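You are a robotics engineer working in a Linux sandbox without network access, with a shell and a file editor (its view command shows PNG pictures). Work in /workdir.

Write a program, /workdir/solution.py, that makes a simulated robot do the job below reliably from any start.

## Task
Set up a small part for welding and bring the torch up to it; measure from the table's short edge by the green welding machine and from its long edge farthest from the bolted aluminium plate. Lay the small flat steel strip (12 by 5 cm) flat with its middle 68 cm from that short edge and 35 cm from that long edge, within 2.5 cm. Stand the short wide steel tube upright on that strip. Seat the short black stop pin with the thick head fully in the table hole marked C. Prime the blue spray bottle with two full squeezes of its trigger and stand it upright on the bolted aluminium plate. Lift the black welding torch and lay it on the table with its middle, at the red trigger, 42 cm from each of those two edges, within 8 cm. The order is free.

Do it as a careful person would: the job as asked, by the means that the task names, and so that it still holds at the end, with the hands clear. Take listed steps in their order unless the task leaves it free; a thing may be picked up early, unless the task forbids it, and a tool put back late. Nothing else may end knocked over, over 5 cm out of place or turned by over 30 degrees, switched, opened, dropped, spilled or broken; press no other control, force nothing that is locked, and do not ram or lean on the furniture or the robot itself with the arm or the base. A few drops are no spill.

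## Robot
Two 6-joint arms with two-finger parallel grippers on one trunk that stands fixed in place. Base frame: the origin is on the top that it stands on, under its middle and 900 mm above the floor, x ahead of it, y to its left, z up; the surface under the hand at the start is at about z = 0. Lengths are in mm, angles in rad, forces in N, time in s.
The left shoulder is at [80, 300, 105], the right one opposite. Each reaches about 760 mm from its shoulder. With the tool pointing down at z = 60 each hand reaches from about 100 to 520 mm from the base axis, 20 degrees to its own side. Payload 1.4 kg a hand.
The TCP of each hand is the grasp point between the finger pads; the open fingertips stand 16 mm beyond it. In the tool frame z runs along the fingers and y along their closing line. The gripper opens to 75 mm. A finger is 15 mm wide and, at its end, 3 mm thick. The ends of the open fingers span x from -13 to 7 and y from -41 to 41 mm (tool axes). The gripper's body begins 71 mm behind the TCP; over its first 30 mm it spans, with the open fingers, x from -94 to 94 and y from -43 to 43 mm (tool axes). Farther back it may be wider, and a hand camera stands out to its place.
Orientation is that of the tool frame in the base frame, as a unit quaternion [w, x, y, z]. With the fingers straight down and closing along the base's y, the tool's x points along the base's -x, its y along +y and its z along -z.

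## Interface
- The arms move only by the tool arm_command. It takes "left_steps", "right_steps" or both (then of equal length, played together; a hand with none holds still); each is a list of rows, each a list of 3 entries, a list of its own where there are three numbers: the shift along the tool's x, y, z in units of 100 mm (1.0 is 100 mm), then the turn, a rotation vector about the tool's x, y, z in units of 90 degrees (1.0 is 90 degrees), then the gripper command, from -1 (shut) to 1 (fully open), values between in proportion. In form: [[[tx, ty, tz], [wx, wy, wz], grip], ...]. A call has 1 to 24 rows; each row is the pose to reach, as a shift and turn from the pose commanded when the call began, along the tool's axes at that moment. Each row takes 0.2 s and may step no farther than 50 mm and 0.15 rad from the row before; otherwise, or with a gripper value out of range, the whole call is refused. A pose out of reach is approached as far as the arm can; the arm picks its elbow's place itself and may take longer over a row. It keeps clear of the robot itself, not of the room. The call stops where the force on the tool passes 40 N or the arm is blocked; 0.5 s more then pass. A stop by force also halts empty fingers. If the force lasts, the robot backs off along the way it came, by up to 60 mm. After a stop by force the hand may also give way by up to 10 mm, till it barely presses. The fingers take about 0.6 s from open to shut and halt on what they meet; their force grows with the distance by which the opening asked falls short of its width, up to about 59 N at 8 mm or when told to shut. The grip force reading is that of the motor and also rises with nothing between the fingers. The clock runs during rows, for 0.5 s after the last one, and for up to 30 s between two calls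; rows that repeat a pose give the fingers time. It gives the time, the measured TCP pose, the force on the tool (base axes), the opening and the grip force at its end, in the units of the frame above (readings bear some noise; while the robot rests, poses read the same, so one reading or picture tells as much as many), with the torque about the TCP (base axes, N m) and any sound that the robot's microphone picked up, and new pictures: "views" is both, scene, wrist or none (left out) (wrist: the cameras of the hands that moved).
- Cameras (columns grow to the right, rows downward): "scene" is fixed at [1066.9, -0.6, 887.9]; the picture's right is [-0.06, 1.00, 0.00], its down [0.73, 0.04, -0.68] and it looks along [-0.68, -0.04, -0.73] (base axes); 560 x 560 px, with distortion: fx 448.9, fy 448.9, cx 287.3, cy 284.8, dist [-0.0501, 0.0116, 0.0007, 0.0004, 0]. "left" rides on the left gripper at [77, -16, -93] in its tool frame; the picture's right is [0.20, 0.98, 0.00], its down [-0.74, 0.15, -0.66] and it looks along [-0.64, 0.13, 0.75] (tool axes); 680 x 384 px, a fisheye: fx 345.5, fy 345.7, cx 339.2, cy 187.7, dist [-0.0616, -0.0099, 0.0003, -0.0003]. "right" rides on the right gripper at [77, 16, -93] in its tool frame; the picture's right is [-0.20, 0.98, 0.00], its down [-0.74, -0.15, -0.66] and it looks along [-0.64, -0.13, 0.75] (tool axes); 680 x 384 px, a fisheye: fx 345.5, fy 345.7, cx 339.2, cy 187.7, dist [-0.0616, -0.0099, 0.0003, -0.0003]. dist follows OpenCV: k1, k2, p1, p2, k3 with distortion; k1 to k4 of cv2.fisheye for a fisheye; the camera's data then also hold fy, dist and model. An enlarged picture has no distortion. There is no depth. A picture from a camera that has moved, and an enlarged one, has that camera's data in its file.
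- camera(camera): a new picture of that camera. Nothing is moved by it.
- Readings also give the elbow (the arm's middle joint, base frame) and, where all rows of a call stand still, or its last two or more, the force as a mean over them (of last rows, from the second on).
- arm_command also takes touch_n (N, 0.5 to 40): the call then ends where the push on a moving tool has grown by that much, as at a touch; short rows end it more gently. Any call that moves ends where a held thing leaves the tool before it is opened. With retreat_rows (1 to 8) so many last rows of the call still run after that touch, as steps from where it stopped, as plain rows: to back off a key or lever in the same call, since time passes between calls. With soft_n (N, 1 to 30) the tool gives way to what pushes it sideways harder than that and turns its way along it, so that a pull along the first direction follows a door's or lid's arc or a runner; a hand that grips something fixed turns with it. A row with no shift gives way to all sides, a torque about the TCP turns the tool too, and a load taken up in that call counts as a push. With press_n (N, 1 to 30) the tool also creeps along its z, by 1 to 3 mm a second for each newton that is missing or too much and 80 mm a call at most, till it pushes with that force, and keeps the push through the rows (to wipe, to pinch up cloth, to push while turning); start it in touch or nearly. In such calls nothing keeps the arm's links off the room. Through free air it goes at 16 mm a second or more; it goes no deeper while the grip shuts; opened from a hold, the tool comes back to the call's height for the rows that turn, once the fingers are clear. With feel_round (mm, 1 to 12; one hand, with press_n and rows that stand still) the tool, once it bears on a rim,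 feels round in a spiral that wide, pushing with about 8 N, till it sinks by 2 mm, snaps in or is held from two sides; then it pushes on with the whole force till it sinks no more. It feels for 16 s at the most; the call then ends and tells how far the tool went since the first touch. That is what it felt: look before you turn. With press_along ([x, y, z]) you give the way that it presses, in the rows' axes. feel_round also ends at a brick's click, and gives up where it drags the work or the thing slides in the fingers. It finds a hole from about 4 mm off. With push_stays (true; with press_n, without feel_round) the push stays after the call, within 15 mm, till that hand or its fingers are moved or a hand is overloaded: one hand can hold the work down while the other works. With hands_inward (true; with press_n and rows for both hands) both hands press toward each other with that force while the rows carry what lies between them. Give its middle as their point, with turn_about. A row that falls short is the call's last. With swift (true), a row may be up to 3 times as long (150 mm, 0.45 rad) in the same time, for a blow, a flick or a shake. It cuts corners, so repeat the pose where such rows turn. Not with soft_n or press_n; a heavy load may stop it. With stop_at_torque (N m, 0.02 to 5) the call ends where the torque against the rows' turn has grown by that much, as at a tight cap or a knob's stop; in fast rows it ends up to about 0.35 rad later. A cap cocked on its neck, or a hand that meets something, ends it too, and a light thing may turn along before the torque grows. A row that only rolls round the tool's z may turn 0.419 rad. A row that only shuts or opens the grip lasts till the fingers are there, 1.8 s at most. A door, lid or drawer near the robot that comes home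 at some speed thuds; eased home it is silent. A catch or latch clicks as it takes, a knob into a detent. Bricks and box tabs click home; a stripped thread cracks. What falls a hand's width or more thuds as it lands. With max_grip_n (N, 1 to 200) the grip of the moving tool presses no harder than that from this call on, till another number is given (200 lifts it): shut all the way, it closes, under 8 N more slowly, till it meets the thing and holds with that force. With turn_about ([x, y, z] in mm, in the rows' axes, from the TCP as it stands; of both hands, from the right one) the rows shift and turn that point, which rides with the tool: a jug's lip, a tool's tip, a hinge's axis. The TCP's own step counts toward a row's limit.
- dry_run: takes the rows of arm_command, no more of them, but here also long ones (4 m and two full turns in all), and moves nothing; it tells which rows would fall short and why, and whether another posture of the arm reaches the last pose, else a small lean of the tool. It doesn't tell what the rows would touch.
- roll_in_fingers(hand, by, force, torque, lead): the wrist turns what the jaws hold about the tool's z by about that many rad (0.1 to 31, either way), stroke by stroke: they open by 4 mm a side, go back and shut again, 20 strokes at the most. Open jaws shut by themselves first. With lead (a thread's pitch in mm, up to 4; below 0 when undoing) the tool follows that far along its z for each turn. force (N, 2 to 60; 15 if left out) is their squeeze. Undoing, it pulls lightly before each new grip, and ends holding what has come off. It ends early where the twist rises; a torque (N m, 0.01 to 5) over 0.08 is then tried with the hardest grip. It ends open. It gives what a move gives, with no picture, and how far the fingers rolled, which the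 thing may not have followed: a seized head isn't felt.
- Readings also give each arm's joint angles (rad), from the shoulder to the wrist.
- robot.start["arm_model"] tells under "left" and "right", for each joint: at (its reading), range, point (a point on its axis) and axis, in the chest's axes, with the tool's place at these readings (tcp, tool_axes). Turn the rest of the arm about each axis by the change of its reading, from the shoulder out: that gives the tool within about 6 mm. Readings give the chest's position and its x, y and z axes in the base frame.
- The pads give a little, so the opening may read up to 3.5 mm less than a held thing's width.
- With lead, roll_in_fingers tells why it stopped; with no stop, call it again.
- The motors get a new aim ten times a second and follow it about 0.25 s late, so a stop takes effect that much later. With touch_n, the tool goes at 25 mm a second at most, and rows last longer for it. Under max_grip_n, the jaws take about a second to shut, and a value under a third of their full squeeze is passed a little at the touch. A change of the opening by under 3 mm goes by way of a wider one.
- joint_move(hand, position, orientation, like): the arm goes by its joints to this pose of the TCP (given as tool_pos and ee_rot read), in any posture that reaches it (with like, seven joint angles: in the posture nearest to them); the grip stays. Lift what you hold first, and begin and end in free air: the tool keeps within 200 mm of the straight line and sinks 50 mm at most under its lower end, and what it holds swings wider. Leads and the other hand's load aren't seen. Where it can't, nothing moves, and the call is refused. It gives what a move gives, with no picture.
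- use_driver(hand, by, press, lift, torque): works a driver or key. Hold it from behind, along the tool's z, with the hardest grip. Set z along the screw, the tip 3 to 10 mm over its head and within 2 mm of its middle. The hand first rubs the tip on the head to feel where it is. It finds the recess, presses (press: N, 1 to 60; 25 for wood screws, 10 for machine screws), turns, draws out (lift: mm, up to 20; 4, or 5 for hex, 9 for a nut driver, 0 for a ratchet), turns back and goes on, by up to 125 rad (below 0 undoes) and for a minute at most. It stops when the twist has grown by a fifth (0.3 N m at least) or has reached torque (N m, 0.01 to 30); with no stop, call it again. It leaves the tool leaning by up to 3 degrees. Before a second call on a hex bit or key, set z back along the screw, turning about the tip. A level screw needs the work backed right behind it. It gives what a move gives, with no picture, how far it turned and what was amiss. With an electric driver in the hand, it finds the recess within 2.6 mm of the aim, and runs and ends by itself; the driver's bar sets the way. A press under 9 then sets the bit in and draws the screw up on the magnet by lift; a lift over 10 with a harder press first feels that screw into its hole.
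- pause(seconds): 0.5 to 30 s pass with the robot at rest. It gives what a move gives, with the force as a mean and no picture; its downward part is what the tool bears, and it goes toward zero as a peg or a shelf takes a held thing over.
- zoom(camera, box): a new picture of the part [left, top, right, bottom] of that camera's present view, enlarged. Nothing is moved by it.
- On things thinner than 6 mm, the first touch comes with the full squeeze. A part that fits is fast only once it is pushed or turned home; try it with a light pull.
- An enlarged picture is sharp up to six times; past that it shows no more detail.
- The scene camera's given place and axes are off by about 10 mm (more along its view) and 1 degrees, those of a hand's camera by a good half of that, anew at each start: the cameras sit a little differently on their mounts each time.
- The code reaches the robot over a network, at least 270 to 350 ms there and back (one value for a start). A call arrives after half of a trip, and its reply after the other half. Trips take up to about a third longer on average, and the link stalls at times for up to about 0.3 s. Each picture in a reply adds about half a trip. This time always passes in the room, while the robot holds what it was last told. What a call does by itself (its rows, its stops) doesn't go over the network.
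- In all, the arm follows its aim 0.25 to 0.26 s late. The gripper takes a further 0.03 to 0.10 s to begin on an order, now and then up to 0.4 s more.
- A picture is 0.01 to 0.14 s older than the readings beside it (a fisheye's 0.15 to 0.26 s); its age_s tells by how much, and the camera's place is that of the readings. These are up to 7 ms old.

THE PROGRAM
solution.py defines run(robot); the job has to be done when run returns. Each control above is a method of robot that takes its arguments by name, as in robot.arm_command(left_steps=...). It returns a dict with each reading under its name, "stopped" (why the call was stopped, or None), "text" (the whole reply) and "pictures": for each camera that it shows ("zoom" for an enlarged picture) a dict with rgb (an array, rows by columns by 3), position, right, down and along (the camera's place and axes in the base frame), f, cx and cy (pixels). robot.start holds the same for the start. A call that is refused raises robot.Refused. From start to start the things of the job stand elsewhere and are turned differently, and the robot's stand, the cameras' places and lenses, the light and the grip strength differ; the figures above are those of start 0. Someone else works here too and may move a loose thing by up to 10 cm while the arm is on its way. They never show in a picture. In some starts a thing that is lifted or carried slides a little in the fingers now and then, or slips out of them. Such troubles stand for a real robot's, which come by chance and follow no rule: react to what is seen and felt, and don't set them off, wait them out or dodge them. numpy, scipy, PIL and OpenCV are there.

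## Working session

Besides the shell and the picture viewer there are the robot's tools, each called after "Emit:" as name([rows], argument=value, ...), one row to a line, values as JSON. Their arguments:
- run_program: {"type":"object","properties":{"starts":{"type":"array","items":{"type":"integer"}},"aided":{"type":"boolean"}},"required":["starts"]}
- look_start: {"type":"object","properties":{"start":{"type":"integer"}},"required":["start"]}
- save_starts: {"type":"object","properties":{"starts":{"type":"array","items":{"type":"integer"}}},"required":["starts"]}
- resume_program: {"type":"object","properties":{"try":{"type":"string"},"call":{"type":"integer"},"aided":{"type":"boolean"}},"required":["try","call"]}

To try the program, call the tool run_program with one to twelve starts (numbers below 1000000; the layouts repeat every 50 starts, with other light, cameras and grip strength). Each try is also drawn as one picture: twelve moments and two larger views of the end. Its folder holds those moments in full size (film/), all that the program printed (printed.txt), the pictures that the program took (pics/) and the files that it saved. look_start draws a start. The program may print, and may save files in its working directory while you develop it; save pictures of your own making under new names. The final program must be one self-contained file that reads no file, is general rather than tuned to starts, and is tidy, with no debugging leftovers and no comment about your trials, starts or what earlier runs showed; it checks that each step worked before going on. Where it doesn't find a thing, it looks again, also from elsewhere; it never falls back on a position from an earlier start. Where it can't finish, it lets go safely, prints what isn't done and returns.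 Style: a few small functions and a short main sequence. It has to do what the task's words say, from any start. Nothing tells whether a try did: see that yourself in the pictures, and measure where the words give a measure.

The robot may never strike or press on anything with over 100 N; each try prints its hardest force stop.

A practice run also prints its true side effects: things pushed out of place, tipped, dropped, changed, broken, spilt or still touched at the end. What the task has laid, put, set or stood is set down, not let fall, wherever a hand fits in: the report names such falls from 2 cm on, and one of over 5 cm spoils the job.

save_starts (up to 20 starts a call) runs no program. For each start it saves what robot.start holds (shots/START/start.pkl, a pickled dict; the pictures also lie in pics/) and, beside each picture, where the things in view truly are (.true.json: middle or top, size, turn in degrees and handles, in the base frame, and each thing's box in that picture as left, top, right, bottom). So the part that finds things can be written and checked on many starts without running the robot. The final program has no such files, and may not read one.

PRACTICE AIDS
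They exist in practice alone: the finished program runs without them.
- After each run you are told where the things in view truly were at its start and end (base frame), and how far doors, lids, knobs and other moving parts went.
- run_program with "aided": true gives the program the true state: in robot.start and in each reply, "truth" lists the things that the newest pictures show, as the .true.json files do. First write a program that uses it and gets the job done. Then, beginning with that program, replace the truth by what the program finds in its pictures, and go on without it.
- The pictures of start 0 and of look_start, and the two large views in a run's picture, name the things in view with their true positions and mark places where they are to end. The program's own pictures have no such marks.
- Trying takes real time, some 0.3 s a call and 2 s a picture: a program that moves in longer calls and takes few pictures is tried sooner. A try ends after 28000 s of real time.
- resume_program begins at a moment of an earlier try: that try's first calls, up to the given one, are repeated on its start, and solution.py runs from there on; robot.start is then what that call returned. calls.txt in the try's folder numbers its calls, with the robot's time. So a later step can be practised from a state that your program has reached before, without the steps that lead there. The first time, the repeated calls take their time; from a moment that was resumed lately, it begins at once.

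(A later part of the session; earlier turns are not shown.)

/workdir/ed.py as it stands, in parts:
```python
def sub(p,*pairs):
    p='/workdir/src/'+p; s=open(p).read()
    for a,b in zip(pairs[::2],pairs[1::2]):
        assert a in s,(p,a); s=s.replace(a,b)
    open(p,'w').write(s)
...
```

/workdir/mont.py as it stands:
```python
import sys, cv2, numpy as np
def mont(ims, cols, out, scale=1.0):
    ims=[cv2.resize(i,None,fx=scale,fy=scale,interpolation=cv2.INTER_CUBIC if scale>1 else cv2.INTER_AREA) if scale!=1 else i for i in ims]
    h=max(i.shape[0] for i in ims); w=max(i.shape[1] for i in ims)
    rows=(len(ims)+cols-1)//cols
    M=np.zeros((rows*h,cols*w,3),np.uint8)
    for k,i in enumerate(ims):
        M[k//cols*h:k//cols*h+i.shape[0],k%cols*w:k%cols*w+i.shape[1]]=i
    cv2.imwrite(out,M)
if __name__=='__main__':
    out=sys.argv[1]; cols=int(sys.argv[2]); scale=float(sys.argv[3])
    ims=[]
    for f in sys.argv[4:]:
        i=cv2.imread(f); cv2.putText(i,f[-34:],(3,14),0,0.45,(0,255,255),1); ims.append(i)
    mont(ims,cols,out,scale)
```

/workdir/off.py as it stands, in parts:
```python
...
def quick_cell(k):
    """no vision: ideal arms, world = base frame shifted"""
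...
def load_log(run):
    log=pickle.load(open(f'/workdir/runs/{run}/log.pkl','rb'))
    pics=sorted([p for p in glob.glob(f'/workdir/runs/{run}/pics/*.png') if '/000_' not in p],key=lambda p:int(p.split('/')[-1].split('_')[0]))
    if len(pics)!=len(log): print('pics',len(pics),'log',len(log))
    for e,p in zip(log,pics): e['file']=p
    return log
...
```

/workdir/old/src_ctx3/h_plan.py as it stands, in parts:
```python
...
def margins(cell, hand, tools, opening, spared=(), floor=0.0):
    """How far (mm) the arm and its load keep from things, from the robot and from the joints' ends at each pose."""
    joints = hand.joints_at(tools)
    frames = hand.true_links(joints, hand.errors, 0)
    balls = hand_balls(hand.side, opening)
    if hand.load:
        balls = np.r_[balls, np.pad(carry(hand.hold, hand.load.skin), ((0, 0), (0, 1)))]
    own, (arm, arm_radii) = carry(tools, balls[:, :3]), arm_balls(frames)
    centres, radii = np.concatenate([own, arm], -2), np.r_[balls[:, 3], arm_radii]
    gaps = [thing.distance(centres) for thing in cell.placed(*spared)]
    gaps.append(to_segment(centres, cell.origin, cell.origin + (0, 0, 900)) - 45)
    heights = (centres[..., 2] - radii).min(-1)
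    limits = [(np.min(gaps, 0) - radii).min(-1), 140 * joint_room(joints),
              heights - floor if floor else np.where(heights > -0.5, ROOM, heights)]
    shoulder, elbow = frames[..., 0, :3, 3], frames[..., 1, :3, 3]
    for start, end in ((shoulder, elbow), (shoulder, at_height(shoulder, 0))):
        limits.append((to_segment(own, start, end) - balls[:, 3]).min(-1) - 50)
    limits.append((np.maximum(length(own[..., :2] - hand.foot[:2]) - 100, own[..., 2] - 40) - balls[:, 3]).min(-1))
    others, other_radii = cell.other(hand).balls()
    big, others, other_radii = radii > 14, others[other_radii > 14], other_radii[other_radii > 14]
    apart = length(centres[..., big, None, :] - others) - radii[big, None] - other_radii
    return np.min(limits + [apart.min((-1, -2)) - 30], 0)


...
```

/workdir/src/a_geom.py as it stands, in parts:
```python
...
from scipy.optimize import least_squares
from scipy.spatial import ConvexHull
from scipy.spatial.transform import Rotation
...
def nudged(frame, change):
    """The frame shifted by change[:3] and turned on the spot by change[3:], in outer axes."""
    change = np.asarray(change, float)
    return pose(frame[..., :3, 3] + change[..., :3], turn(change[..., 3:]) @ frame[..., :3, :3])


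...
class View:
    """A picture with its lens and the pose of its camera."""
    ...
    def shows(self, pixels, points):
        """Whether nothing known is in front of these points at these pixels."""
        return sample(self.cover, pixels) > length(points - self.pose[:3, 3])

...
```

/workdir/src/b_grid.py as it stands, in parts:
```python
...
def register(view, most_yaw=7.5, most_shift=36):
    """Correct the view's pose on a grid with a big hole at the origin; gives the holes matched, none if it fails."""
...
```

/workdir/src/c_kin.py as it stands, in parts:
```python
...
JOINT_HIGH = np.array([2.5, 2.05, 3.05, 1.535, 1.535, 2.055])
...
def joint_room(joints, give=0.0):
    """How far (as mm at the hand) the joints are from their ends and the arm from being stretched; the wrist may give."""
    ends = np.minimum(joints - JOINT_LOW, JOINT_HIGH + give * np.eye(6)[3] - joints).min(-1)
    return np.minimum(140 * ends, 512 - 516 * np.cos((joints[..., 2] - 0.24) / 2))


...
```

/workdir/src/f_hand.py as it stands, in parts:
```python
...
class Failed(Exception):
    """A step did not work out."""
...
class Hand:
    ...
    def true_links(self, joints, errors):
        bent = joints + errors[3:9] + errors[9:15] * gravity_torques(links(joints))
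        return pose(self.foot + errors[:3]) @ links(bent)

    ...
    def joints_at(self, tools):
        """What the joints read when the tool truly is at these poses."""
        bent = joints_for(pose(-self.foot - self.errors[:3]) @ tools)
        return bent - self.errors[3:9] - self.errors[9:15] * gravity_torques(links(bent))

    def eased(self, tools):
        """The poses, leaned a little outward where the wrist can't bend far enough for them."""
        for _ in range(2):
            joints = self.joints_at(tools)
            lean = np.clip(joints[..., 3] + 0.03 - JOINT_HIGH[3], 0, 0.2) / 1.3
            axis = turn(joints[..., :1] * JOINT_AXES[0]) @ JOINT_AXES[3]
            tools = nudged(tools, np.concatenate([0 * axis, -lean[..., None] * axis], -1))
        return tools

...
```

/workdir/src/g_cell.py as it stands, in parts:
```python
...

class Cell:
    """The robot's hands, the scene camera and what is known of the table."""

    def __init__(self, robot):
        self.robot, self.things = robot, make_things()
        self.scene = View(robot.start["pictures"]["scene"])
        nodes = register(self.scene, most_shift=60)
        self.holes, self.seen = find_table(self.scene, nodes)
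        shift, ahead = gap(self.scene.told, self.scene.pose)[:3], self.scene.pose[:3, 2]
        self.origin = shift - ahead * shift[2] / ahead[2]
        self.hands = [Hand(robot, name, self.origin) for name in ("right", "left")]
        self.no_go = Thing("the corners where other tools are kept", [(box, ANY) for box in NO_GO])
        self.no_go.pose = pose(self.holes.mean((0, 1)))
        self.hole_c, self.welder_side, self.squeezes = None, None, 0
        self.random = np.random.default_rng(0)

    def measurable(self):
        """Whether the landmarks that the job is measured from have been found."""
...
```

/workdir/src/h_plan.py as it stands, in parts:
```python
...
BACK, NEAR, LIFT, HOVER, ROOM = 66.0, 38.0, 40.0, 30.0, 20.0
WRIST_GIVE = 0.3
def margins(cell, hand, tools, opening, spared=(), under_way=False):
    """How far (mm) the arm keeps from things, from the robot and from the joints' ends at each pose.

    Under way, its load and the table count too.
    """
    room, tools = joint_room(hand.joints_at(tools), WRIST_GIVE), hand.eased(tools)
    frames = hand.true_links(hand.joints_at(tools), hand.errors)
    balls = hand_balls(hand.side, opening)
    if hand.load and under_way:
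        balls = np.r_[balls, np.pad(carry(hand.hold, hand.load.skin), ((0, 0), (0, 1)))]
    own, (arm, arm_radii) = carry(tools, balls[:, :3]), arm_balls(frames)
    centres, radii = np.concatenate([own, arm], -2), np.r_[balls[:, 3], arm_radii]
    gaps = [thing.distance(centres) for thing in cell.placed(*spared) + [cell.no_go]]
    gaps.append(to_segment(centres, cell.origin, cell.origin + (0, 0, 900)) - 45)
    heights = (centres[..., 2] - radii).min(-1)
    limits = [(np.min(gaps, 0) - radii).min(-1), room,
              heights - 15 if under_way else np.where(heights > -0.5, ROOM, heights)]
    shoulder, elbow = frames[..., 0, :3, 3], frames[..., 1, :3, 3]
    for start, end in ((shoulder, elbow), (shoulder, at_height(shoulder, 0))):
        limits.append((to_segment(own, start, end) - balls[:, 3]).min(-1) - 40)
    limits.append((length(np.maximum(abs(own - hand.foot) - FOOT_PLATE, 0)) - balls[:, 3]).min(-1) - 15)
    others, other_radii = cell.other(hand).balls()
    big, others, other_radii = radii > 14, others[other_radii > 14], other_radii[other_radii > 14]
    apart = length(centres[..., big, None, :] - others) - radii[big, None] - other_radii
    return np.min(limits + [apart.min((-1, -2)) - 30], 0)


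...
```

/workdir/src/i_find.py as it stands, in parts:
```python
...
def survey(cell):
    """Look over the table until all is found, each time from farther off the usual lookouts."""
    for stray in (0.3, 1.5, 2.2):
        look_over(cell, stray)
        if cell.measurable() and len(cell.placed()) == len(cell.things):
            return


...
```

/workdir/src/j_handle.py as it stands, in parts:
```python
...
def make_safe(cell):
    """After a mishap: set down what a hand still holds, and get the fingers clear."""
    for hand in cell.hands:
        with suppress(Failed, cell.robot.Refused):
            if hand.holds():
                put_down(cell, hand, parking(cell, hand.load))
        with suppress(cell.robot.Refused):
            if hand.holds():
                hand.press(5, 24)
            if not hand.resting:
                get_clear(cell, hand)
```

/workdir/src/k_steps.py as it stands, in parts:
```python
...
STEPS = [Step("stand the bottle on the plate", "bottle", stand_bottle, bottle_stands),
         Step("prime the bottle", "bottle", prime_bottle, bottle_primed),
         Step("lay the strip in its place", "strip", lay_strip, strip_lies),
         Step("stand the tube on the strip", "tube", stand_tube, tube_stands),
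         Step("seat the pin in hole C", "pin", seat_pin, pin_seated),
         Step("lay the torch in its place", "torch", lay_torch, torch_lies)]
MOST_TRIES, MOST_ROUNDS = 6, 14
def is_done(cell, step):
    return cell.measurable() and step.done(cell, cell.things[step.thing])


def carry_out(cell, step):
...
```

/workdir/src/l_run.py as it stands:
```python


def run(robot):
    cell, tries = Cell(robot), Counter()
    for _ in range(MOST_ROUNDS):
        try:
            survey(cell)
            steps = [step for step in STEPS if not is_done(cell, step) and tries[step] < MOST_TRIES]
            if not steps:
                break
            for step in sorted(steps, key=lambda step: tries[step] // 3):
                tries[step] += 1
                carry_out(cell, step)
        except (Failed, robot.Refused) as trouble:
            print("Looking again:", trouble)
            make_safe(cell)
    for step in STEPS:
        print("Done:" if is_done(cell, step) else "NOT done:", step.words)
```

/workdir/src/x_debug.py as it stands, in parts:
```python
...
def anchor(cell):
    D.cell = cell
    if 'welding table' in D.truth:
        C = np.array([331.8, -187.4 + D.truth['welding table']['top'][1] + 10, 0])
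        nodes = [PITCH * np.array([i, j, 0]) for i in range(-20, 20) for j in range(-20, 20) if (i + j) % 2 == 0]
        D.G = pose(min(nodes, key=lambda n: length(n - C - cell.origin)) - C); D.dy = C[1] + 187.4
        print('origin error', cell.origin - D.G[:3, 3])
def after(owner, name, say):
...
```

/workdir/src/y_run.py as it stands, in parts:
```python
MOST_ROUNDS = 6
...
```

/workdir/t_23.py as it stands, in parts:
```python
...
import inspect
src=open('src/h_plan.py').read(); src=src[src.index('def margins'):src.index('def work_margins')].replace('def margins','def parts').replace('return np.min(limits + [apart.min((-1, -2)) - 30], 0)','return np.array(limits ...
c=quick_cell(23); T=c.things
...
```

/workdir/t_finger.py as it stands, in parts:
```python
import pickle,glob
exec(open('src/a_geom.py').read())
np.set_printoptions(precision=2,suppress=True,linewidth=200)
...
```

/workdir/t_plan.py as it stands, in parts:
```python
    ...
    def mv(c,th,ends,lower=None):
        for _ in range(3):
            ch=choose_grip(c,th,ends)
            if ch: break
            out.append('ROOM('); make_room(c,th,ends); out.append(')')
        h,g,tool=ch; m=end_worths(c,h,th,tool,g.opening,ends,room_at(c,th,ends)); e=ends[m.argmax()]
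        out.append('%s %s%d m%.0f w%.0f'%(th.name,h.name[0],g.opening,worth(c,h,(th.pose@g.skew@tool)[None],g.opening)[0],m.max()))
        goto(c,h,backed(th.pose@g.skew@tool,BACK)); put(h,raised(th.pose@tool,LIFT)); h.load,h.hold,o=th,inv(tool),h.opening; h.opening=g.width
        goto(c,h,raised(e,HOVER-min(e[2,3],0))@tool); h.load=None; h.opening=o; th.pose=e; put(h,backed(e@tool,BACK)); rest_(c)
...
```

```bash
cd /workdir && cat src/x_debug.py src/y_run.py src/y_drop.py lg.sh ed.py off.py
```

```text
# ================= development only
import pickle, time, traceback, functools
np.set_printoptions(precision=1, suppress=True, linewidth=200)
NAMES = dict(strip='steel coupon', tube='tube offcut', pin='short stop pin', bottle='anti-spatter spray', torch='welding torch', pendant='control pendant', plate='aluminium adapter plate')
class D: was = set(); truth = {}; fresh = {}; n = 0; log = []; last = None; cell = None; G = np.eye(4); t = 0; where = []
def gd(a, b):
    g = gap(a, b); return np.r_[g[:3], np.degrees(g[3:])]
def watch(robot):
    def take(r):
        D.fresh = {t['name']: t for t in r.get('truth') or []}
        for short, name in NAMES.items():
            if name in D.fresh and name in D.truth and 'centre' in D.fresh[name]:
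                d = np.subtract(D.fresh[name]['centre'], D.truth[name]['centre']); held = D.cell and any(h.load and h.load.name == short for h in D.cell.hands)
                if length(d) > 7 and not held and short not in D.was: print('#%d MOVED' % D.n, short, d, 'tilt', D.fresh[name].get('tilt'), D.where)
                D.was.add(short) if held else D.was.discard(short)
        D.truth.update(D.fresh); D.last = r; D.t = r.get('t', D.t)
    take(robot.start)
    for name in ('arm_command', 'camera', 'zoom', 'pause', 'dry_run'):
        def call(_f=getattr(robot, name), _name=name, **kw):
            r = _f(**kw); D.n += 1; take(r)
            for c, p in (r.get('pictures') or {}).items(): p['call'] = D.n
            if _name == 'dry_run' and 'short' in r['text']: print('   #%d dry:' % D.n, r['text'][:130])
            if _name == 'arm_command':
                if r['stopped'] or any('out of reach' in k for k in r): print('   #%d stop:' % D.n, str(r['stopped'])[:70], [(k, r[k]) for k in r if 'reach' in k])
                for k in r:
                    if 'sound' in k or 'heard' in k or 'feel' in k or 'felt' in k: print('   #%d' % D.n, k, r[k])
            return r
        setattr(robot, name, call)
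def true_pose(name):
    t = D.truth.get(NAMES[name])
    if not t: return None
    c = np.array(t.get('centre', t.get('top'))); yaw = np.radians(t['yaw'])
    if name == 'strip': F = upright(c[0], c[1], c[2] - 3, yaw + np.pi / 2)
    if name == 'tube': F = upright(c[0], c[1], c[2] - 15)
    if name == 'pin': F = upright(c[0], c[1], c[2] - 32)
    if name == 'bottle': F = upright(c[0], c[1], c[2] - 112.5, yaw + np.pi) @ pose((-8.5, 0, 0))
    if name == 'torch': F = upright(c[0], c[1], c[2] - 17, yaw + np.radians(135)) @ upright(-64.4, 31.6, 0, -0.014)
    if name == 'pendant': F = upright(c[0] - 11, c[1], 0, yaw + np.pi / 2)
    if name == 'plate': F = upright(c[0] - 10, c[1] - 9, 0)
    return D.G @ F
def off(thing, frame=None):
    T = true_pose(thing.name); frame = thing.pose if frame is None else frame
    if T is None or frame is None: return 'no truth'
    y = (yaw_of(frame) - yaw_of(T) + thing.period / 2) % thing.period - thing.period / 2 if thing.period else 0
    return '%s yaw %.1f tilt %s%s' % (carry(frame, thing.middle) - carry(T, thing.middle), np.degrees(y), D.truth[NAMES[thing.name]].get('tilt'), '' if NAMES[thing.name] in D.fresh else ' (old)')
def anchor(cell):
    D.cell = cell
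    if 'welding table' in D.truth:
        C = np.array([331.8, -187.4 + D.truth['welding table']['top'][1] + 10, 0])
        nodes = [PITCH * np.array([i, j, 0]) for i in range(-20, 20) for j in range(-20, 20) if (i + j) % 2 == 0]
        D.G = pose(min(nodes, key=lambda n: length(n - C - cell.origin)) - C); D.dy = C[1] + 187.4
        print('origin error', cell.origin - D.G[:3, 3])
def after(owner, name, say):
    f = getattr(owner, name) if isinstance(owner, type) else owner[name]
    @functools.wraps(f)
    def g(*a, **k):
        D.where.append(name)
        try: r = f(*a, **k)
        finally: D.where.pop()
        say(r, *a, **k); return r
    setattr(owner, name, g) if isinstance(owner, type) else owner.__setitem__(name, g)
def keep(view, cell, *a):
    D.views = D.views[-3:] + [view]
    D.log.append(dict(call=D.n, where=list(D.where), pose=view.pose, cover=cv2.imencode('.png', view.cover.astype(np.uint16))[1], reg=view.doubt is not None, G=D.G, truth=dict(D.truth), fresh=list(D.fresh),
                      hand=getattr(a[0], 'name', None), origin=cell.origin, things={n: t.pose for n, t in cell.things.items()},
                      hands={h.name: dict(tool=h.tool(), opening=h.opening, load=h.load and h.load.name, hold=h.hold, n=len(h.sightings), errors=h.errors, joints=h.joints, foot=h.foot, mount=h.mount) for h in cell.hands}))
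    pickle.dump(D.log, open('log.pkl', 'wb'))
after(Cell, 'hand_view', keep); after(Cell, 'scene_view', keep)
def P(*a): print('#%d %.0fs' % (D.n, D.t), *a, flush=True)
def say_grip(r, cell, thing, ends):
    if 'movable_if' in D.where: return
    if r is None: return P('grip', thing.name, 'NONE')
    hand, grip, tool = r; T = thing.pose @ tool; z = T[:3, 2]; m = end_worths(cell, hand, thing, tool, grip.opening, ends, room_at(cell, thing, ends)); end = ends[m.argmax()]
    P('grip', thing.name, hand.name, 'w', grip.width, 'o', grip.opening, 'heading %.0f lean %.2f' % (np.degrees(yaw_of(T[:, [1, 0]]) - np.pi / 2), np.arccos(min(1, -z[2]))),
      'margin %.0f' % worth(cell, hand, (thing.pose @ grip.skew @ tool)[None], grip.opening)[0], 'end', carry(inv(D.G), end[:3, 3]), '%.0f worth %.0f' % (np.degrees(yaw_of(end)), m.max()))
def say_spot(r, cell, thing, views, *a):
    P(D.where[-1:], thing.name, 'found' if r else 'LOST', '' if thing.pose is None else '%.2f %s%s' % (support(thing, thing.pose, unhidden(cell, thing, views)), off(thing), '' if thing.stands() else ' LYING'), 'searched' * D.searched); D.searched = 0
def say_held(r, cell, hand):
    h = inv(hand.hold); P('held', hand.load.name, hand.opening, '%.2f' % support(hand.load, hand.held(), D.views[-2:]), off(hand.load, hand.held()), 'est tilt %.1f' % np.degrees(np.arccos(min(1, hand.held()[2, 2]))), 'tcp', h[:3, 3])
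def say_survey(r, cell, *a):
    P('survey: plate', off(cell.things['plate']), 'C', None if cell.hole_c is None else carry(inv(D.G), cell.hole_c) - (331.8, -187.4 + D.dy, 0), 'welder', cell.welder_side,
      cell.measurable() and carry(inv(D.G), measured(cell, *STRIP_PLACE)) - (250, -80 + D.dy, 0), 'cpu %.0f' % time.process_time())
G_ = globals(); D.searched = 0; D.views = []; D.dy = 0
after(G_, 'choose_grip', say_grip)
after(G_, 'route', lambda r, *a: len(r) > 1 and P('route via', len(r) - 1))
after(G_, 'search', lambda *a: setattr(D, 'searched', 1))
after(G_, 'spot', say_spot); after(G_, 'locate_held', say_held); after(G_, 'look_over', say_survey); after(G_, 'survey', lambda *a: None)
after(G_, 'take_bearing', lambda r, c, t, h, near, far: P('took bearing', r, gap(near.pose, h.tool() @ nudged(h.mount, h.errors[15:]))[:3]))
for n_ in ('locate', 'put_down', 'learn_near', 'find_welder', 'movable_if'): after(G_, n_, lambda *a, **k: None)
after(G_, 'squeeze', lambda r, *a: P('squeeze')); after(G_, 'stand_free', lambda r, c, b, *a: P('stands free', off(b)))
after(Hand, 'press', lambda r, h, f, *a: P('pressed', f, h.load and carry(inv(D.G), h.held()[:3, 3]), D.last[h.name + '_contact_force']))
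after(Hand, 'play', lambda r, h, *a, **k: h.asked == 0 and not h.load and P('shut', h.opening))
def say_look(v, h):
    if 'learn_near' in D.where: P('bearing', v.doubt is not None)
after(Hand, 'look', say_look); after(G_, 'green_share', lambda r, v: P('green %.4f' % r))
after(Cell, '__init__', lambda r, cell, robot: anchor(cell))


MOST_ROUNDS = 6
real_run = run
def run(robot):
    watch(robot)
    try: real_run(robot)
    except Exception: traceback.print_exc()
    P('END cpu %.0f' % time.process_time()); print((' ' * 150 + '\n') * 40)


DROP = {'pin': 0.5, 'tube': 0.5}
real_travel = travel
def travel(cell, hand, goal):
    if hand.load and hand.load.name in DROP:
        share = DROP.pop(hand.load.name); stop = route(cell, hand, goal)[0]; start = hand.tool()
        hand.move(between(start, stop, [share * 0.7])[0], 25)
        P('FORCED DROP', hand.load.name, hand.load.bottom(hand.held()))
        hand.asked = hand.opening + 10
        hand.play(between(hand.tool(), between(start, stop, [share])[0], [0.5, 1]))
        hand.set_grip(0)
        raise Failed('dropped on purpose')
    return real_travel(cell, hand, goal)
#!/bin/bash
# brief log: only the notable lines
for r in "$@"; do echo "== $r"; grep -v '^ *$' /workdir/runs/$r/printed.txt | grep -E "Looking|NOT|LOST|LYING|stop:|dry:|Trace|Error|END|green|NONE|bearing False|squeeze False|SLID|MOVED" | cut -c1-170; done
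def sub(p,*pairs):
    p='/workdir/src/'+p; s=open(p).read()
    for a,b in zip(pairs[::2],pairs[1::2]):
        assert a in s,(p,a); s=s.replace(a,b)
    open(p,'w').write(s)
def cut(p,start,end,new):
    p='/workdir/src/'+p; s=open(p).read(); a=s.index(start); b=s.index(end,a+1) if end else len(s)
    open(p,'w').write(s[:a]+new+s[b:])
"""offline harness: a Cell without a robot"""
import glob,pickle,json,sys,time,io,contextlib
exec(''.join(open(f).read() for f in sorted(glob.glob('/workdir/src/[a-w]_*.py'))+['/workdir/src/x_debug.py']))
class Fake:
    def __init__(s,k):
        s.start=pickle.load(open(f'/workdir/shots/{k}/start.pkl','rb'))
        s.start['truth']=[t for c in ('left','right','scene') for t in json.load(open(f'/workdir/shots/{k}/pics/000_{c}.true.json'))['things']]
def quick_cell(k):
    """no vision: ideal arms, world = base frame shifted"""
    r=Fake(k); D.truth={t['name']:t for t in r.start['truth']}; D.dy=D.truth['welding table']['top'][1]+10; D.G=np.eye(4)
    D.truth.setdefault('control pendant', dict(centre=[231, -375 + D.dy, 33], yaw=-88))
    D.truth.setdefault('welding torch', dict(centre=[404, 88 + D.dy, 17], yaw=118))
    learn=Hand.learn; Hand.learn=lambda s,v:v
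    c=Cell.__new__(Cell); c.robot=r; c.things=make_things(); c.origin=np.zeros(3); c.hands=[Hand(r,n,c.origin) for n in ('right','left')]; Hand.learn=learn
    for n,t in c.things.items(): t.pose=true_pose(n)
    c.no_go=Thing('x',[(b,ANY) for b in NO_GO]); c.no_go.pose=pose((357,D.dy-10,0)); c.holes=grid_points(np.array([-74.6,600+D.dy-25.4-23*PITCH]),TABLE_HOLES); c.random=np.random.default_rng(0)
    return c
def put(h,T): h.joints=h.joints_at(T)
def quiet(f,*a):
    with contextlib.redirect_stdout(io.StringIO()): return f(*a)
from dv import load
from mont import mont
def load_log(run):
    log=pickle.load(open(f'/workdir/runs/{run}/log.pkl','rb'))
    pics=sorted([p for p in glob.glob(f'/workdir/runs/{run}/pics/*.png') if '/000_' not in p],key=lambda p:int(p.split('/')[-1].split('_')[0]))
    if len(pics)!=len(log): print('pics',len(pics),'log',len(log))
    for e,p in zip(log,pics): e['file']=p
    return log
def view_of(e,masked=True):
    p=load(e['file']); v=View(p); v.rgb=p['rgb']; v.pose=e['pose']
    if 'hidden' in e: v.centre=v.centre+.5
    if masked and 'hidden' in e: v.cover[np.unpackbits(e['hidden'])[:v.cover.size].reshape(v.cover.shape)>0]=0
    elif masked: v.cover=cv2.imdecode(e['cover'],-1).astype(np.float32)
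    D.truth=e['truth']; D.G=e['G']; D.fresh=e['fresh']; return v
def canvas(v,k=1):
    im=np.uint8(255*(v.rgb/255)**.7)[:,:,::-1].copy(); m=v.cover<9000; im[m]=im[m]*.6+(60,0,60)
    return cv2.resize(im,None,fx=k,fy=k,interpolation=cv2.INTER_CUBIC)
def draw(im,v,th,F,k=1,col=(0,255,0)):
    p,w,c=outline(v,th,F)[:3]; px,nr=edge_normals(v,carry(F,p),w@F[:3,:3].T)
    for a,n in zip(px,nr):
        if np.isfinite(a+n).all(): a=(a+.5)*k-.5; cv2.line(im,tuple((a*16).astype(int).tolist()),tuple(((a+n*2)*16).astype(int).tolist()),col,1,cv2.LINE_AA,4)
    return im
def label(im,t): cv2.putText(im,str(t),(5,22),0,.7,(0,255,255),2); return im
def replay_hand(c,log,name,upto,say=False):
    """rebuild a hand's calibration from the logged pictures (world frame)"""
    h=[k for k in c.hands if k.name==name][0]
    for x in log:
        if x['hand']==name and x['call']<=upto:
            v=view_of(x,False); h.mount=inv(x['hands'][name]['tool'])@x['pose']
            h.joints=joints_for(pose(-FOOT*(1,h.side,1))@v.told@inv(h.told_mount))
            n=len(register(v,3,20))
            if n: h.sightings.append((h.joints,v.pose,6*v.doubt)); h.calibrate()
            if say: print(x['call'],n,h.errors[:3],np.degrees(h.errors[3:15]))
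    return h
```

```bash
cd /workdir && grep -v '^ *$' runs/025_start73/printed.txt | head -40 | cut -c1-260; head -30 runs/025_start73/calls.txt | cut -c1-300
```

```text
origin error [-11.8  -2.1   0. ]
#5 0s ['look_over'] bottle found 0.74 [-0.2  0.7  0.5] yaw 1.3 tilt 0 searched
#5 0s ['look_over'] pendant found 0.60 no truth searched
#5 0s route via 2
   #8 stop: None [('right hand out of reach, approached as far as the arm can', 'row 5 (row 5: joint 4 at its end (1 is at the shoulder); short by 19.0 mm and 0.052 rad)')]
Looking again: the right hand was stopped on its way
#17 55s ['look_over'] bottle found 0.71 [ 0.2 -0.2  0.5] yaw 0.1 tilt 0 
#17 55s ['look_over'] pendant found 0.63 no truth 
   #18 stop: None [('right hand out of reach, approached as far as the arm can', 'row 5 (row 5: joint 4 at its end (1 is at the shoulder); short by 22.0 mm and 0.052 rad)')]
Looking again: the right hand was stopped on its way
#27 73s ['look_over'] bottle found 0.72 [ 0.4 -0.2  0.5] yaw 0.1 tilt 0 
#27 73s ['look_over'] pendant found 0.64 [ 1.5 -1.   0. ] yaw 0.2 tilt 0 (old) 
#28 91s route via 2
#36 96s ['look_over'] bottle found 0.70 [0.5 0.7 0.5] yaw 0.6 tilt 0 
#36 96s ['look_over'] pendant found 0.62 [ 1.3 -0.7  0. ] yaw 0.4 tilt 0 
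#36 96s route via 1
#42 127s route via 1
#48 144s ['look_over'] bottle found 0.70 [0.4 0.7 0.5] yaw 1.0 tilt 0 
#48 144s ['look_over'] pendant found 0.56 [ 1.3 -0.4  0. ] yaw 0.5 tilt 0 
#48 144s ['look_over'] torch found 0.61 [-0.3 -0.4  0. ] yaw 0.1 tilt 90 searched
#48 144s ['look_over'] pin found 0.83 [ 0.3 -0.   0. ] yaw 0.0 tilt 0 searched
#48 144s ['look_over'] strip found 0.84 [ 0.4  0.  -0. ] yaw 0.3 tilt 0 searched
#48 144s ['look_over'] tube found 0.71 [ 0.3 -0.1  0. ] yaw 0.0 tilt 0 searched
#50 178s green 0.0002
#53 191s green 0.0116
#53 191s route via 1
#55 200s survey: plate [-0.2 -0.   0. ] yaw 0.0 tilt None C None welder 1 [-0. -0.  0.] cpu 169
   #57 dry: right hand would fall short: row 1, 2, 3 (row 1: the arm would meet the robot's body; short by 32.0 mm and 0.576 rad; another post
#59 200s grip bottle right w 23 o 75 heading -88 lean 1.05 margin 2 end [571.9 -90.6  13. ] -165 worth 15
#59 200s route via 1
#62 209s bearing True
#62 209s route via 2
#67 219s ['locate'] bottle found 0.73 [ 0.9 -0.2  0.5] yaw 1.0 tilt 0 
#71 226s ['locate'] bottle found 0.63 [1.2 0.  0.5] yaw 1.4 tilt 0 
#75 233s ['locate'] bottle found 0.73 [ 0.3 -1.   0.5] yaw 0.6 tilt 0 
#77 238s shut 23.6
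#80 240s held bottle 23.6 0.60 [ 0.3 -1.1 -1.5] yaw 1.5 tilt 2 est tilt 3.3 tcp [  0.5   1.9 210.3]
#80 240s route via 1
#84 264s held bottle 23.6 0.71 [3.  0.5 0.1] yaw 0.3 tilt 2 est tilt 2.5 tcp [  1.1   0.7 209.2]
#87 283s pressed 7 [584.2 -86.6  11.3] [2.5, 1.7, 2.7]
1 12.0 s zoom
2 12.6 s zoom
3 13.1 s zoom
4 13.7 s camera
5 17.6 s camera
6 45.2 s arm_command
7 49.5 s arm_command
8 51.3 s arm_command
9 52.3 s arm_command
10 53.3 s arm_command
11 54.3 s arm_command
12 55.3 s arm_command
13 55.6 s zoom
14 56.2 s zoom
15 56.7 s zoom
16 57.2 s camera
17 63.0 s camera
18 69.4 s arm_command
19 70.4 s arm_command
20 71.4 s arm_command
21 72.4 s arm_command
22 73.4 s arm_command
23 73.7 s zoom
24 74.3 s zoom
25 74.8 s zoom
26 75.4 s camera
27 82.2 s camera
28 90.8 s arm_command
29 93.6 s arm_command
30 95.2 s arm_command
```

```bash
cd /workdir && grep -h "stop:" runs/02[0-5]_start*/printed.txt | cut -c1-240 | sed 's/#[0-9]*//' | sort | uniq -c | sort -rn | head -20; ls runs | tail -30
```

```text
     13     stop: stopped in row 2 (left hand): the held thing left the tool; the comman []
      2     stop: stopped in row 5 (right hand): the held thing left the tool; the comma []
      2     stop: stopped in row 2 (right hand): the held thing left the tool; the comma []
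      1     stop: stopped in row 4 (right hand): the held thing left the tool; the comma []
      1     stop: stopped in row 10 (right hand): the held thing left the tool; the comm []
      1     stop: None [('right hand out of reach, approached as far as the arm can', 'row 9 (row 9: joint 4 at its end (1 is at the shoulder); short by 6.0 mm and 0.052 rad)')]
      1     stop: None [('right hand out of reach, approached as far as the arm can', 'row 5 (row 5: joint 4 at its end (1 is at the shoulder); short by 22.0 mm and 0.052 rad)')]
      1     stop: None [('right hand out of reach, approached as far as the arm can', 'row 5 (row 5: joint 4 at its end (1 is at the shoulder); short by 19.0 mm and 0.052 rad)')]
      1     stop: None [('right hand out of reach, approached as far as the arm can', 'row 4 (row 4: joint 4 at its end (1 is at the shoulder); short by 19.0 mm and 0.07 rad)')]
      1     stop: None [('right hand out of reach, approached as far as the arm can', "row 1 (row 1: the arm can't take that pose from this posture; short by 0.0 mm and 0.07 rad)")]
      1     stop: None [('left hand out of reach, approached as far as the arm can', 'row 8 (row 8: joint 4 at its end (1 is at the shoulder); short by 6.0 mm and 0.0 rad)')]
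      1     stop: None [('left hand out of reach, approached as far as the arm can', 'row 3 (row 3: joint 4 at its end (1 is at the shoulder); short by 10.0 mm and 0.035 rad)')]
020_start2
020_start3
020_start4
020_start6
020_start7
021_start13
021_start16
021_start17
021_start23
021_start25
021_start28
022_start13
022_start16
022_start23
022_start25
023_start17
023_start25
024_start17
024_start23
024_start25
025_start10
025_start11
025_start12
025_start14
025_start15
025_start18
025_start73
025_start75
025_start8
025_start9
```

```bash
cd /workdir && ls runs/025_start73 runs/025_start73/pics | head -20; cat > t_x.py <<'EOF'
from off import *
log=load_log('025_start73')
c=quick_cell(23)
e=log[4]
print(e['call'], e['hands']['right']['joints'], e['hands']['right']['errors'][:3], np.degrees(e['hands']['right']['errors'][3:15]))
for x in log[:16]:
    if x['hand']=='right': print(x['call'], np.round(x['hands']['right']['joints']*100), x['hands']['right']['tool'][:3,3])
h=c.hands[0]
rng=np.random.default_rng(0)
# how well does eased work?
tools=nudged(h.lookouts[-1], rng.normal(size=(4000,6))*(80,80,60,.4,.4,.6))
j=h.joints_at(tools); room=joint_room(j,WRIST_GIVE)
ok=room>6
j2=h.joints_at(h.eased(tools[ok]))
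over=j2[:,3]-JOINT_HIGH[3]
print(ok.sum(), (over>0).sum(), np.percentile(over,[50,90,99,100])*100)
print(np.round(100*np.c_[j[ok][over>0][:12], j2[over>0][:12]]))
EOF
OMP_NUM_THREADS=1 python3 t_x.py
```

```text
runs/025_start73:
calls.txt
film
film.png
log.pkl
pics
printed.txt
solution.py

runs/025_start73/pics:
000_left.json
000_left.png
000_right.json
000_right.png
000_scene.json
000_scene.png
001_zoom.json
001_zoom.png
003_zoom.json
003_zoom.png
5 [ 0.2  0.4  1.3  1.4 -0.   0.2] [15.9  5.2 10.3] [-0.1  1.4  0.2  1.2  1.8  0.5 -0.   0.1  0.  -0.   0.   0. ]
4 [ 21.  42. 128. 143.  -1.  22.] [ 412.2 -238.9  131.4]
16 [ 92.  18. 141. 150. -73.  65.] [157.5 -17.9 229.5]
26 [ 78.  -4. 164. 151. -56.  56.] [171.6 -91.8 211.7]
3100 552 [-14.5   3.1  15.3 103.5]
[[ -47.  -46.  215.  157.  -20.  -69.  -47.  -54.  217.  154.  -20.  -69.]
 [ -45.  -17.  148.  178.   20.  -31.  -45.  -40.  164.  157.   20.  -31.]
 [  76. -111.  237.  174.    5.   64.   76. -111.  237.  174.    5.   64.]
 [  23.   34.  156.  177.  -37.  -56.   23.   12.  170.  158.  -37.  -56.]
 [ 111.  -80.  215.  166.  -14.   90.  111.  -99.  219.  160.  -14.   90.]
 [ 105.  -76.  215.  159.   56.   80.  105.  -86.  218.  155.   56.   80.]
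 [ -14.   -3.  163.  176.   -3.   16.  -14.  -26.  175.  159.   -3.   16.]
 [ -22.   11.  178.  173.   23.   58.  -22.  -11.  188.  159.   23.   58.]
 [  19.   -7.  222.  158.   77.  121.   19.  -16.  225.  155.   77.  121.]
 [ -97.   53.  167.  169.  -10.  -75.  -97.   35.  179.  155.  -10.  -75.]
 [  60.   20.  182.  171.   26.   36.   60.   -0.  191.  158.   26.   36.]
 [  -4.    8.  187.  162.    7.   54.   -4.   -4.  193.  154.    7.   54.]]
```

```bash
cd /workdir && python3 - <<'EOF'
from ed import *
sub('f_hand.py','''        for _ in range(2):
            joints = self.joints_at(tools)
            lean = np.clip(joints[..., 3] + 0.03 - JOINT_HIGH[3], 0, 0.2) / 1.3
''','''        for _ in range(3):
            joints = self.joints_at(tools)
            lean = np.clip(joints[..., 3] + 0.04 - JOINT_HIGH[3], 0, 0.15)
''')
sub('h_plan.py','''    frames = hand.true_links(hand.joints_at(tools), hand.errors)
    balls = hand_balls''','''    joints = hand.joints_at(tools)
    frames, room = hand.true_links(joints, hand.errors), np.where(joints[..., 3] < JOINT_HIGH[3], room, -ROOM)
    balls = hand_balls''')
EOF
OMP_NUM_THREADS=1 python3 t_x.py | tail -14; cat t_plan.py | head -40
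```

```text
26 [ 78.  -4. 164. 151. -56.  56.] [171.6 -91.8 211.7]
3100 215 [-14.5  -1.6  13.5 103.8]
[[  76. -111.  237.  174.    5.   64. -238.  -96.  238.  200.   -5. -251.]
 [ 111.  -80.  215.  166.  -14.   90.  111. -112.  222.  155.  -14.   90.]
 [ 109.  -76.  245.  156.   72.   93.  109.  -95.  247.  155.   72.   93.]
 [  37.  -39.  197.  172.   32.   27.   37.  -73.  206.  156.   32.   27.]
 [  58.   -2.  261.  153.   10.  143.   58.  -17.  262.  155.   10.  143.]
 [  91.  -38.  207.  170.   24.    0.   91.  -73.  213.  157.   24.    0.]
 [ -21.  -42.  214.  162.  -17.  -43.  -21.  -67.  219.  154.  -17.  -43.]
 [ -24.  -43.  212.  170.   18.  -14.  -24.  -79.  216.  159.   18.  -14.]
 [-125.  -57.  208.  169.  -21. -119. -125.  -93.  219.  156.  -21. -119.]
 [   1.  -17.  194.  173.   17.  -21.    1.  -51.  203.  156.   17.  -21.]
 [  49.   38.  177.  177.   64.   14.   49.   10.  188.  154.   64.   14.]
 [ 115.  -39.  249.  163.  100.  197.  115.  -70.  254.  156.  100.  197.]]
from off import *
G_["P"]=lambda *a:None; Hand.reaches=lambda *a:True
for k in [int(a) for a in sys.argv[1:]] or range(30):
    c=quick_cell(k); T=c.things; c.random=np.random.default_rng(0); c.welder_side=1; c.hole_c=np.array([331.8,-187.4+D.dy,0]); c.holes=grid_points(np.array([-74.6,574.6+D.dy-23*PITCH]),TABLE_HOLES)
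    out=[]; t0=time.time()
    def goto(c,h,g):
        w=route(c,h,g); out.append('r%d'%len(w) if len(w)>1 else ''); put(h,g)
    G_['travel']=goto
    def rest_(c,*hs):
        for h in hs or c.hands: goto(c,h,h.lookouts[-1])
    def mv(c,th,ends,lower=None):
        for _ in range(3):
            ch=choose_grip(c,th,ends)
            if ch: break
            out.append('ROOM('); make_room(c,th,ends); out.append(')')
        h,g,tool=ch; m=end_worths(c,h,th,tool,g.opening,ends,room_at(c,th,ends)); e=ends[m.argmax()]
        out.append('%s %s%d m%.0f w%.0f'%(th.name,h.name[0],g.opening,worth(c,h,(th.pose@g.skew@tool)[None],g.opening)[0],m.max()))
        goto(c,h,backed(th.pose@g.skew@tool,BACK)); put(h,raised(th.pose@tool,LIFT)); h.load,h.hold,o=th,inv(tool),h.opening; h.opening=g.width
        goto(c,h,raised(e,HOVER-min(e[2,3],0))@tool); h.load=None; h.opening=o; th.pose=e; put(h,backed(e@tool,BACK)); rest_(c)
    G_['move_thing']=mv; G_['pick_up']=mv; G_['lift']=G_['put_down']=lambda *a:None
    try:
        rest_(c)
        for s in STEPS:
            if s.work is prime_bottle:
                m,h,tool=best_squeeze(c,T['bottle'].pose); out.append('sq%s%.0f'%(h.name[0],m))
            else: s.work(c,T[s.thing])
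    except Failed as e: out.append('FAILED '+str(e))
    print(k,'%.0fs'%(time.time()-t0),' '.join(o for o in out if o),flush=True)
```

```bash
cd /workdir && (OMP_NUM_THREADS=1 python3 t_plan.py $(seq 0 14) > /tmp/p1.txt 2>&1 &  OMP_NUM_THREADS=1 python3 t_plan.py $(seq 15 29) > /tmp/p2.txt 2>&1; wait); cat /tmp/p1.txt /tmp/p2.txt | cut -c1-230
```

```text
0 15s r2 bottle r75 m12 w17 sql20 strip r70 m10 w10 r2 tube r64 m13 w6 r2 pin r56 m15 w18 r2 torch l70 m16 w18 r2 r2 r2
1 17s r2 r3 bottle r75 m20 w17 sqr17 strip r70 m10 w10 r2 tube r64 m13 w6 pin r56 m16 w18 r2 torch l70 m16 w18 r2 r2 r2
2 19s r2 bottle r75 m20 w17 sql20 strip r70 m10 w10 r2 tube r64 m13 w6 pin r56 m16 w18 r2 torch l70 m16 w18 r3 r2 r2
3 18s bottle r75 m17 w16 sql20 strip r70 m10 w10 r2 tube r64 m13 w6 r2 pin r56 m14 w18 r2 torch l70 m17 w18 r2
4 19s r3 r3 bottle r75 m20 w16 sqr17 strip r70 m9 w9 r2 tube r64 m13 w6 pin r56 m16 w18 r2 torch l70 m16 w18 r2 r2 r2
5 22s r2 r3 bottle l75 m15 w16 r2 sqr20 strip r70 m10 w2 tube r64 m13 w6 pin r56 m15 w18 r2 torch l70 m16 w18 r2 r2 r2
6 16s r2 bottle r75 m20 w17 sqr19 strip r70 m5 w10 r2 tube r64 m13 w6 r2 pin r56 m15 w18 r2 torch l70 m16 w18 r2 r2 r2
7 12s r3 r3 bottle r75 m10 w14 sql20 strip r70 m10 w10 r2 tube r64 m13 w6 r2 pin r56 m15 w18 r2 torch l70 m16 w18 r2 r2 r2
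8 17s r2 r3 bottle r75 m10 w15 r2 sql20 strip r70 m10 w10 r2 tube r64 m13 w6 r2 pin r56 m15 w18 r2 torch l70 m16 w18 r2 r2 r2
9 19s r3 r3 bottle r75 m20 w17 sql20 strip r70 m10 w10 r2 tube r64 m13 w6 pin r56 m15 w18 r2 torch l70 m16 w18 r2 r2 r2
10 20s bottle l75 m20 w17 sqr20 strip r70 m10 w10 r2 tube r64 m13 w6 r2 pin r56 m14 w18 r2 torch l70 m17 w18 r2
11 18s r2 bottle r75 m20 w18 sqr19 strip r70 m10 w10 r2 tube r64 m13 w6 r2 pin r56 m15 w18 r2 torch l70 m16 w18 r2 r2 r2
12 20s r2 bottle r75 m7 w13 r3 sql20 strip r70 m10 w6 r3 tube r64 m13 w6 r2 pin r56 m15 w18 r2 torch l70 m16 w18 r2 r2 r2
13 23s r2 r2 bottle r75 m10 w15 r2 r2 sql20 strip r70 m5 w10 r2 tube r64 m13 w6 pin r56 m16 w18 r2 torch l70 m16 w18 r3 r2 r3
14 18s r2 r3 bottle r75 m20 w17 sql20 strip r70 m10 w10 r2 tube r64 m13 w6 r2 pin r56 m15 w18 r2 torch l70 m16 w18 r2 r2 r2
15 15s r2 r3 bottle r75 m12 w15 sql17 strip r70 m6 w10 r2 tube r64 m13 w6 pin r56 m15 w18 r2 torch l70 m16 w18 r2 r2 r2
16 14s r2 bottle l48 m6 w17 sql20 strip r70 m10 w10 r2 tube r64 m13 w5 r3 pin r56 m14 w18 r2 torch l70 m17 w18 r2
17 22s r2 bottle r75 m10 w16 r2 sql20 strip l70 m5 w12 r2 r3 r2 tube r64 m13 w6 r2 pin r56 m15 w18 r2 torch l70 m16 w18 r2 r2 r2
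18 23s r2 r2 bottle r75 m10 w15 r2 r2 sql20 strip r70 m5 w10 r2 tube r64 m13 w6 pin r56 m16 w18 r2 torch l70 m16 w18 r3 r2 r3
19 18s r2 bottle r75 m20 w18 sql20 strip r70 m10 w10 r2 tube r64 m13 w6 r2 pin r56 m15 w18 r2 torch l70 m16 w18 r2 r2 r2
20 18s r2 bottle r75 m10 w15 r2 sql20 strip r70 m4 w3 r2 r3 tube r64 m13 w6 pin r56 m15 w18 r2 torch l70 m16 w18 r2 r2 r2
21 16s r2 bottle r75 m20 w17 sql20 strip r70 m5 w10 r2 r2 tube r64 m13 w6 r2 pin r56 m14 w18 r2 torch l70 m17 w18 r2
22 16s r2 r3 bottle r75 m10 w16 sql20 strip r70 m10 w10 r2 tube r64 m13 w6 pin r56 m15 w18 r2 torch l70 m16 w18 r2 r2 r2
23 15s r3 r3 bottle r48 m0 w17 r2 sqr20 strip r70 m10 w10 r2 tube r64 m13 w6 r2 pin r56 m16 w18 r2 torch l70 m16 w18 r3 r2 r3
24 15s bottle l75 m19 w17 sqr20 strip r70 m5 w10 r2 r2 tube r64 m13 w6 r2 pin r56 m14 w18 r2 torch l70 m17 w18 r2
25 21s r2 bottle l48 m6 w17 sql20 strip r70 m4 w10 r2 r2 tube r64 m13 w6 r2 pin r56 m14 w18 r2 torch l70 m17 w18 r2
26 18s r3 r3 bottle r75 m20 w17 sql20 strip r70 m10 w9 r2 tube r64 m13 w6 r2 pin r56 m15 w18 r2 torch l70 m16 w18 r2 r2 r2
27 15s r2 r3 bottle r75 m19 w17 r2 sql17 strip r70 m10 w10 r2 tube r64 m13 w6 r2 pin r56 m15 w18 r2 torch l70 m16 w18 r2 r2 r2
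28 20s r2 bottle r75 m10 w15 r3 sql20 strip r70 m10 w2 r3 tube r64 m13 w6 pin r56 m15 w18 r2 torch l70 m16 w18 r2 r2 r2
29 14s r2 bottle r75 m20 w17 sqr19 strip r70 m10 w10 r2 tube r64 m13 w5 r2 pin r56 m15 w18 r2 torch l70 m16 w18 r2 r2 r2
```

```bash
cd /workdir && python3 - <<'EOF'
from ed import *
sub('g_cell.py','''class Cell:
''','''def registered_scene(robot):
    """The scene camera's view with its true pose, and the holes that it shows."""
    picture = robot.start["pictures"]["scene"]
    for _ in range(4):
        view = View(picture)
        nodes = register(view, most_shift=60)
        if len(nodes):
            return view, nodes
        picture = robot.camera(camera="scene")["pictures"]["scene"]
    raise Failed("the table's holes are not to be seen")


class Cell:
''','''        self.scene = View(robot.start["pictures"]["scene"])
        nodes = register(self.scene, most_shift=60)
''','''        self.scene, nodes = registered_scene(robot)
''','''        self.random = np.random.default_rng(0)
''','''        self.random = np.random.default_rng(0)
        self.mishaps = Failed, robot.Refused, ValueError, QhullError
''')
sub('a_geom.py','import ConvexHull','import ConvexHull, QhullError')
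sub('j_handle.py','with suppress(Failed, cell.robot.Refused):','with suppress(*cell.mishaps):','with suppress(cell.robot.Refused):','with suppress(*cell.mishaps):')
open('src/l_run.py','w').write('''

def work_through(cell):
    """Look, do what is left to do, and look again, until all is seen to be done or has been tried enough."""
    tries = Counter()
    for _ in range(MOST_ROUNDS):
        try:
            survey(cell)
            steps = [step for step in STEPS if not is_done(cell, step) and tries[step] < MOST_TRIES]
            if not steps:
                return
            for step in sorted(steps, key=lambda step: tries[step] // 3):
                tries[step] += 1
                carry_out(cell, step)
        except cell.mishaps as trouble:
            print("Looking again:", trouble)
            make_safe(cell)


def run(robot):
    try:
        cell = Cell(robot)
    except Failed as trouble:
        print("Nothing is done:", trouble)
        return
    work_through(cell)
    for step in STEPS:
        print("Done:" if is_done(cell, step) else "NOT done:", step.words)
''')
sub('x_debug.py',"after(Cell, '__init__', lambda r, cell, robot: anchor(cell))","""after(Cell, '__init__', lambda r, cell, robot: anchor(cell))
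real_safe = make_safe
def make_safe(cell):
    import sys
    if not isinstance(sys.exc_info()[1], Failed): traceback.print_exc()
    real_safe(cell)""")
EOF
python3 -c "import scipy; print(scipy.__version__); from scipy.spatial import QhullError; print(QhullError.__mro__)"; ./build.sh src/x_debug.py src/y_run.py && echo built
```

```text
1.16.1
(<class 'scipy.spatial._qhull.QhullError'>, <class 'RuntimeError'>, <class 'Exception'>, <class 'BaseException'>, <class 'object'>)
built
```

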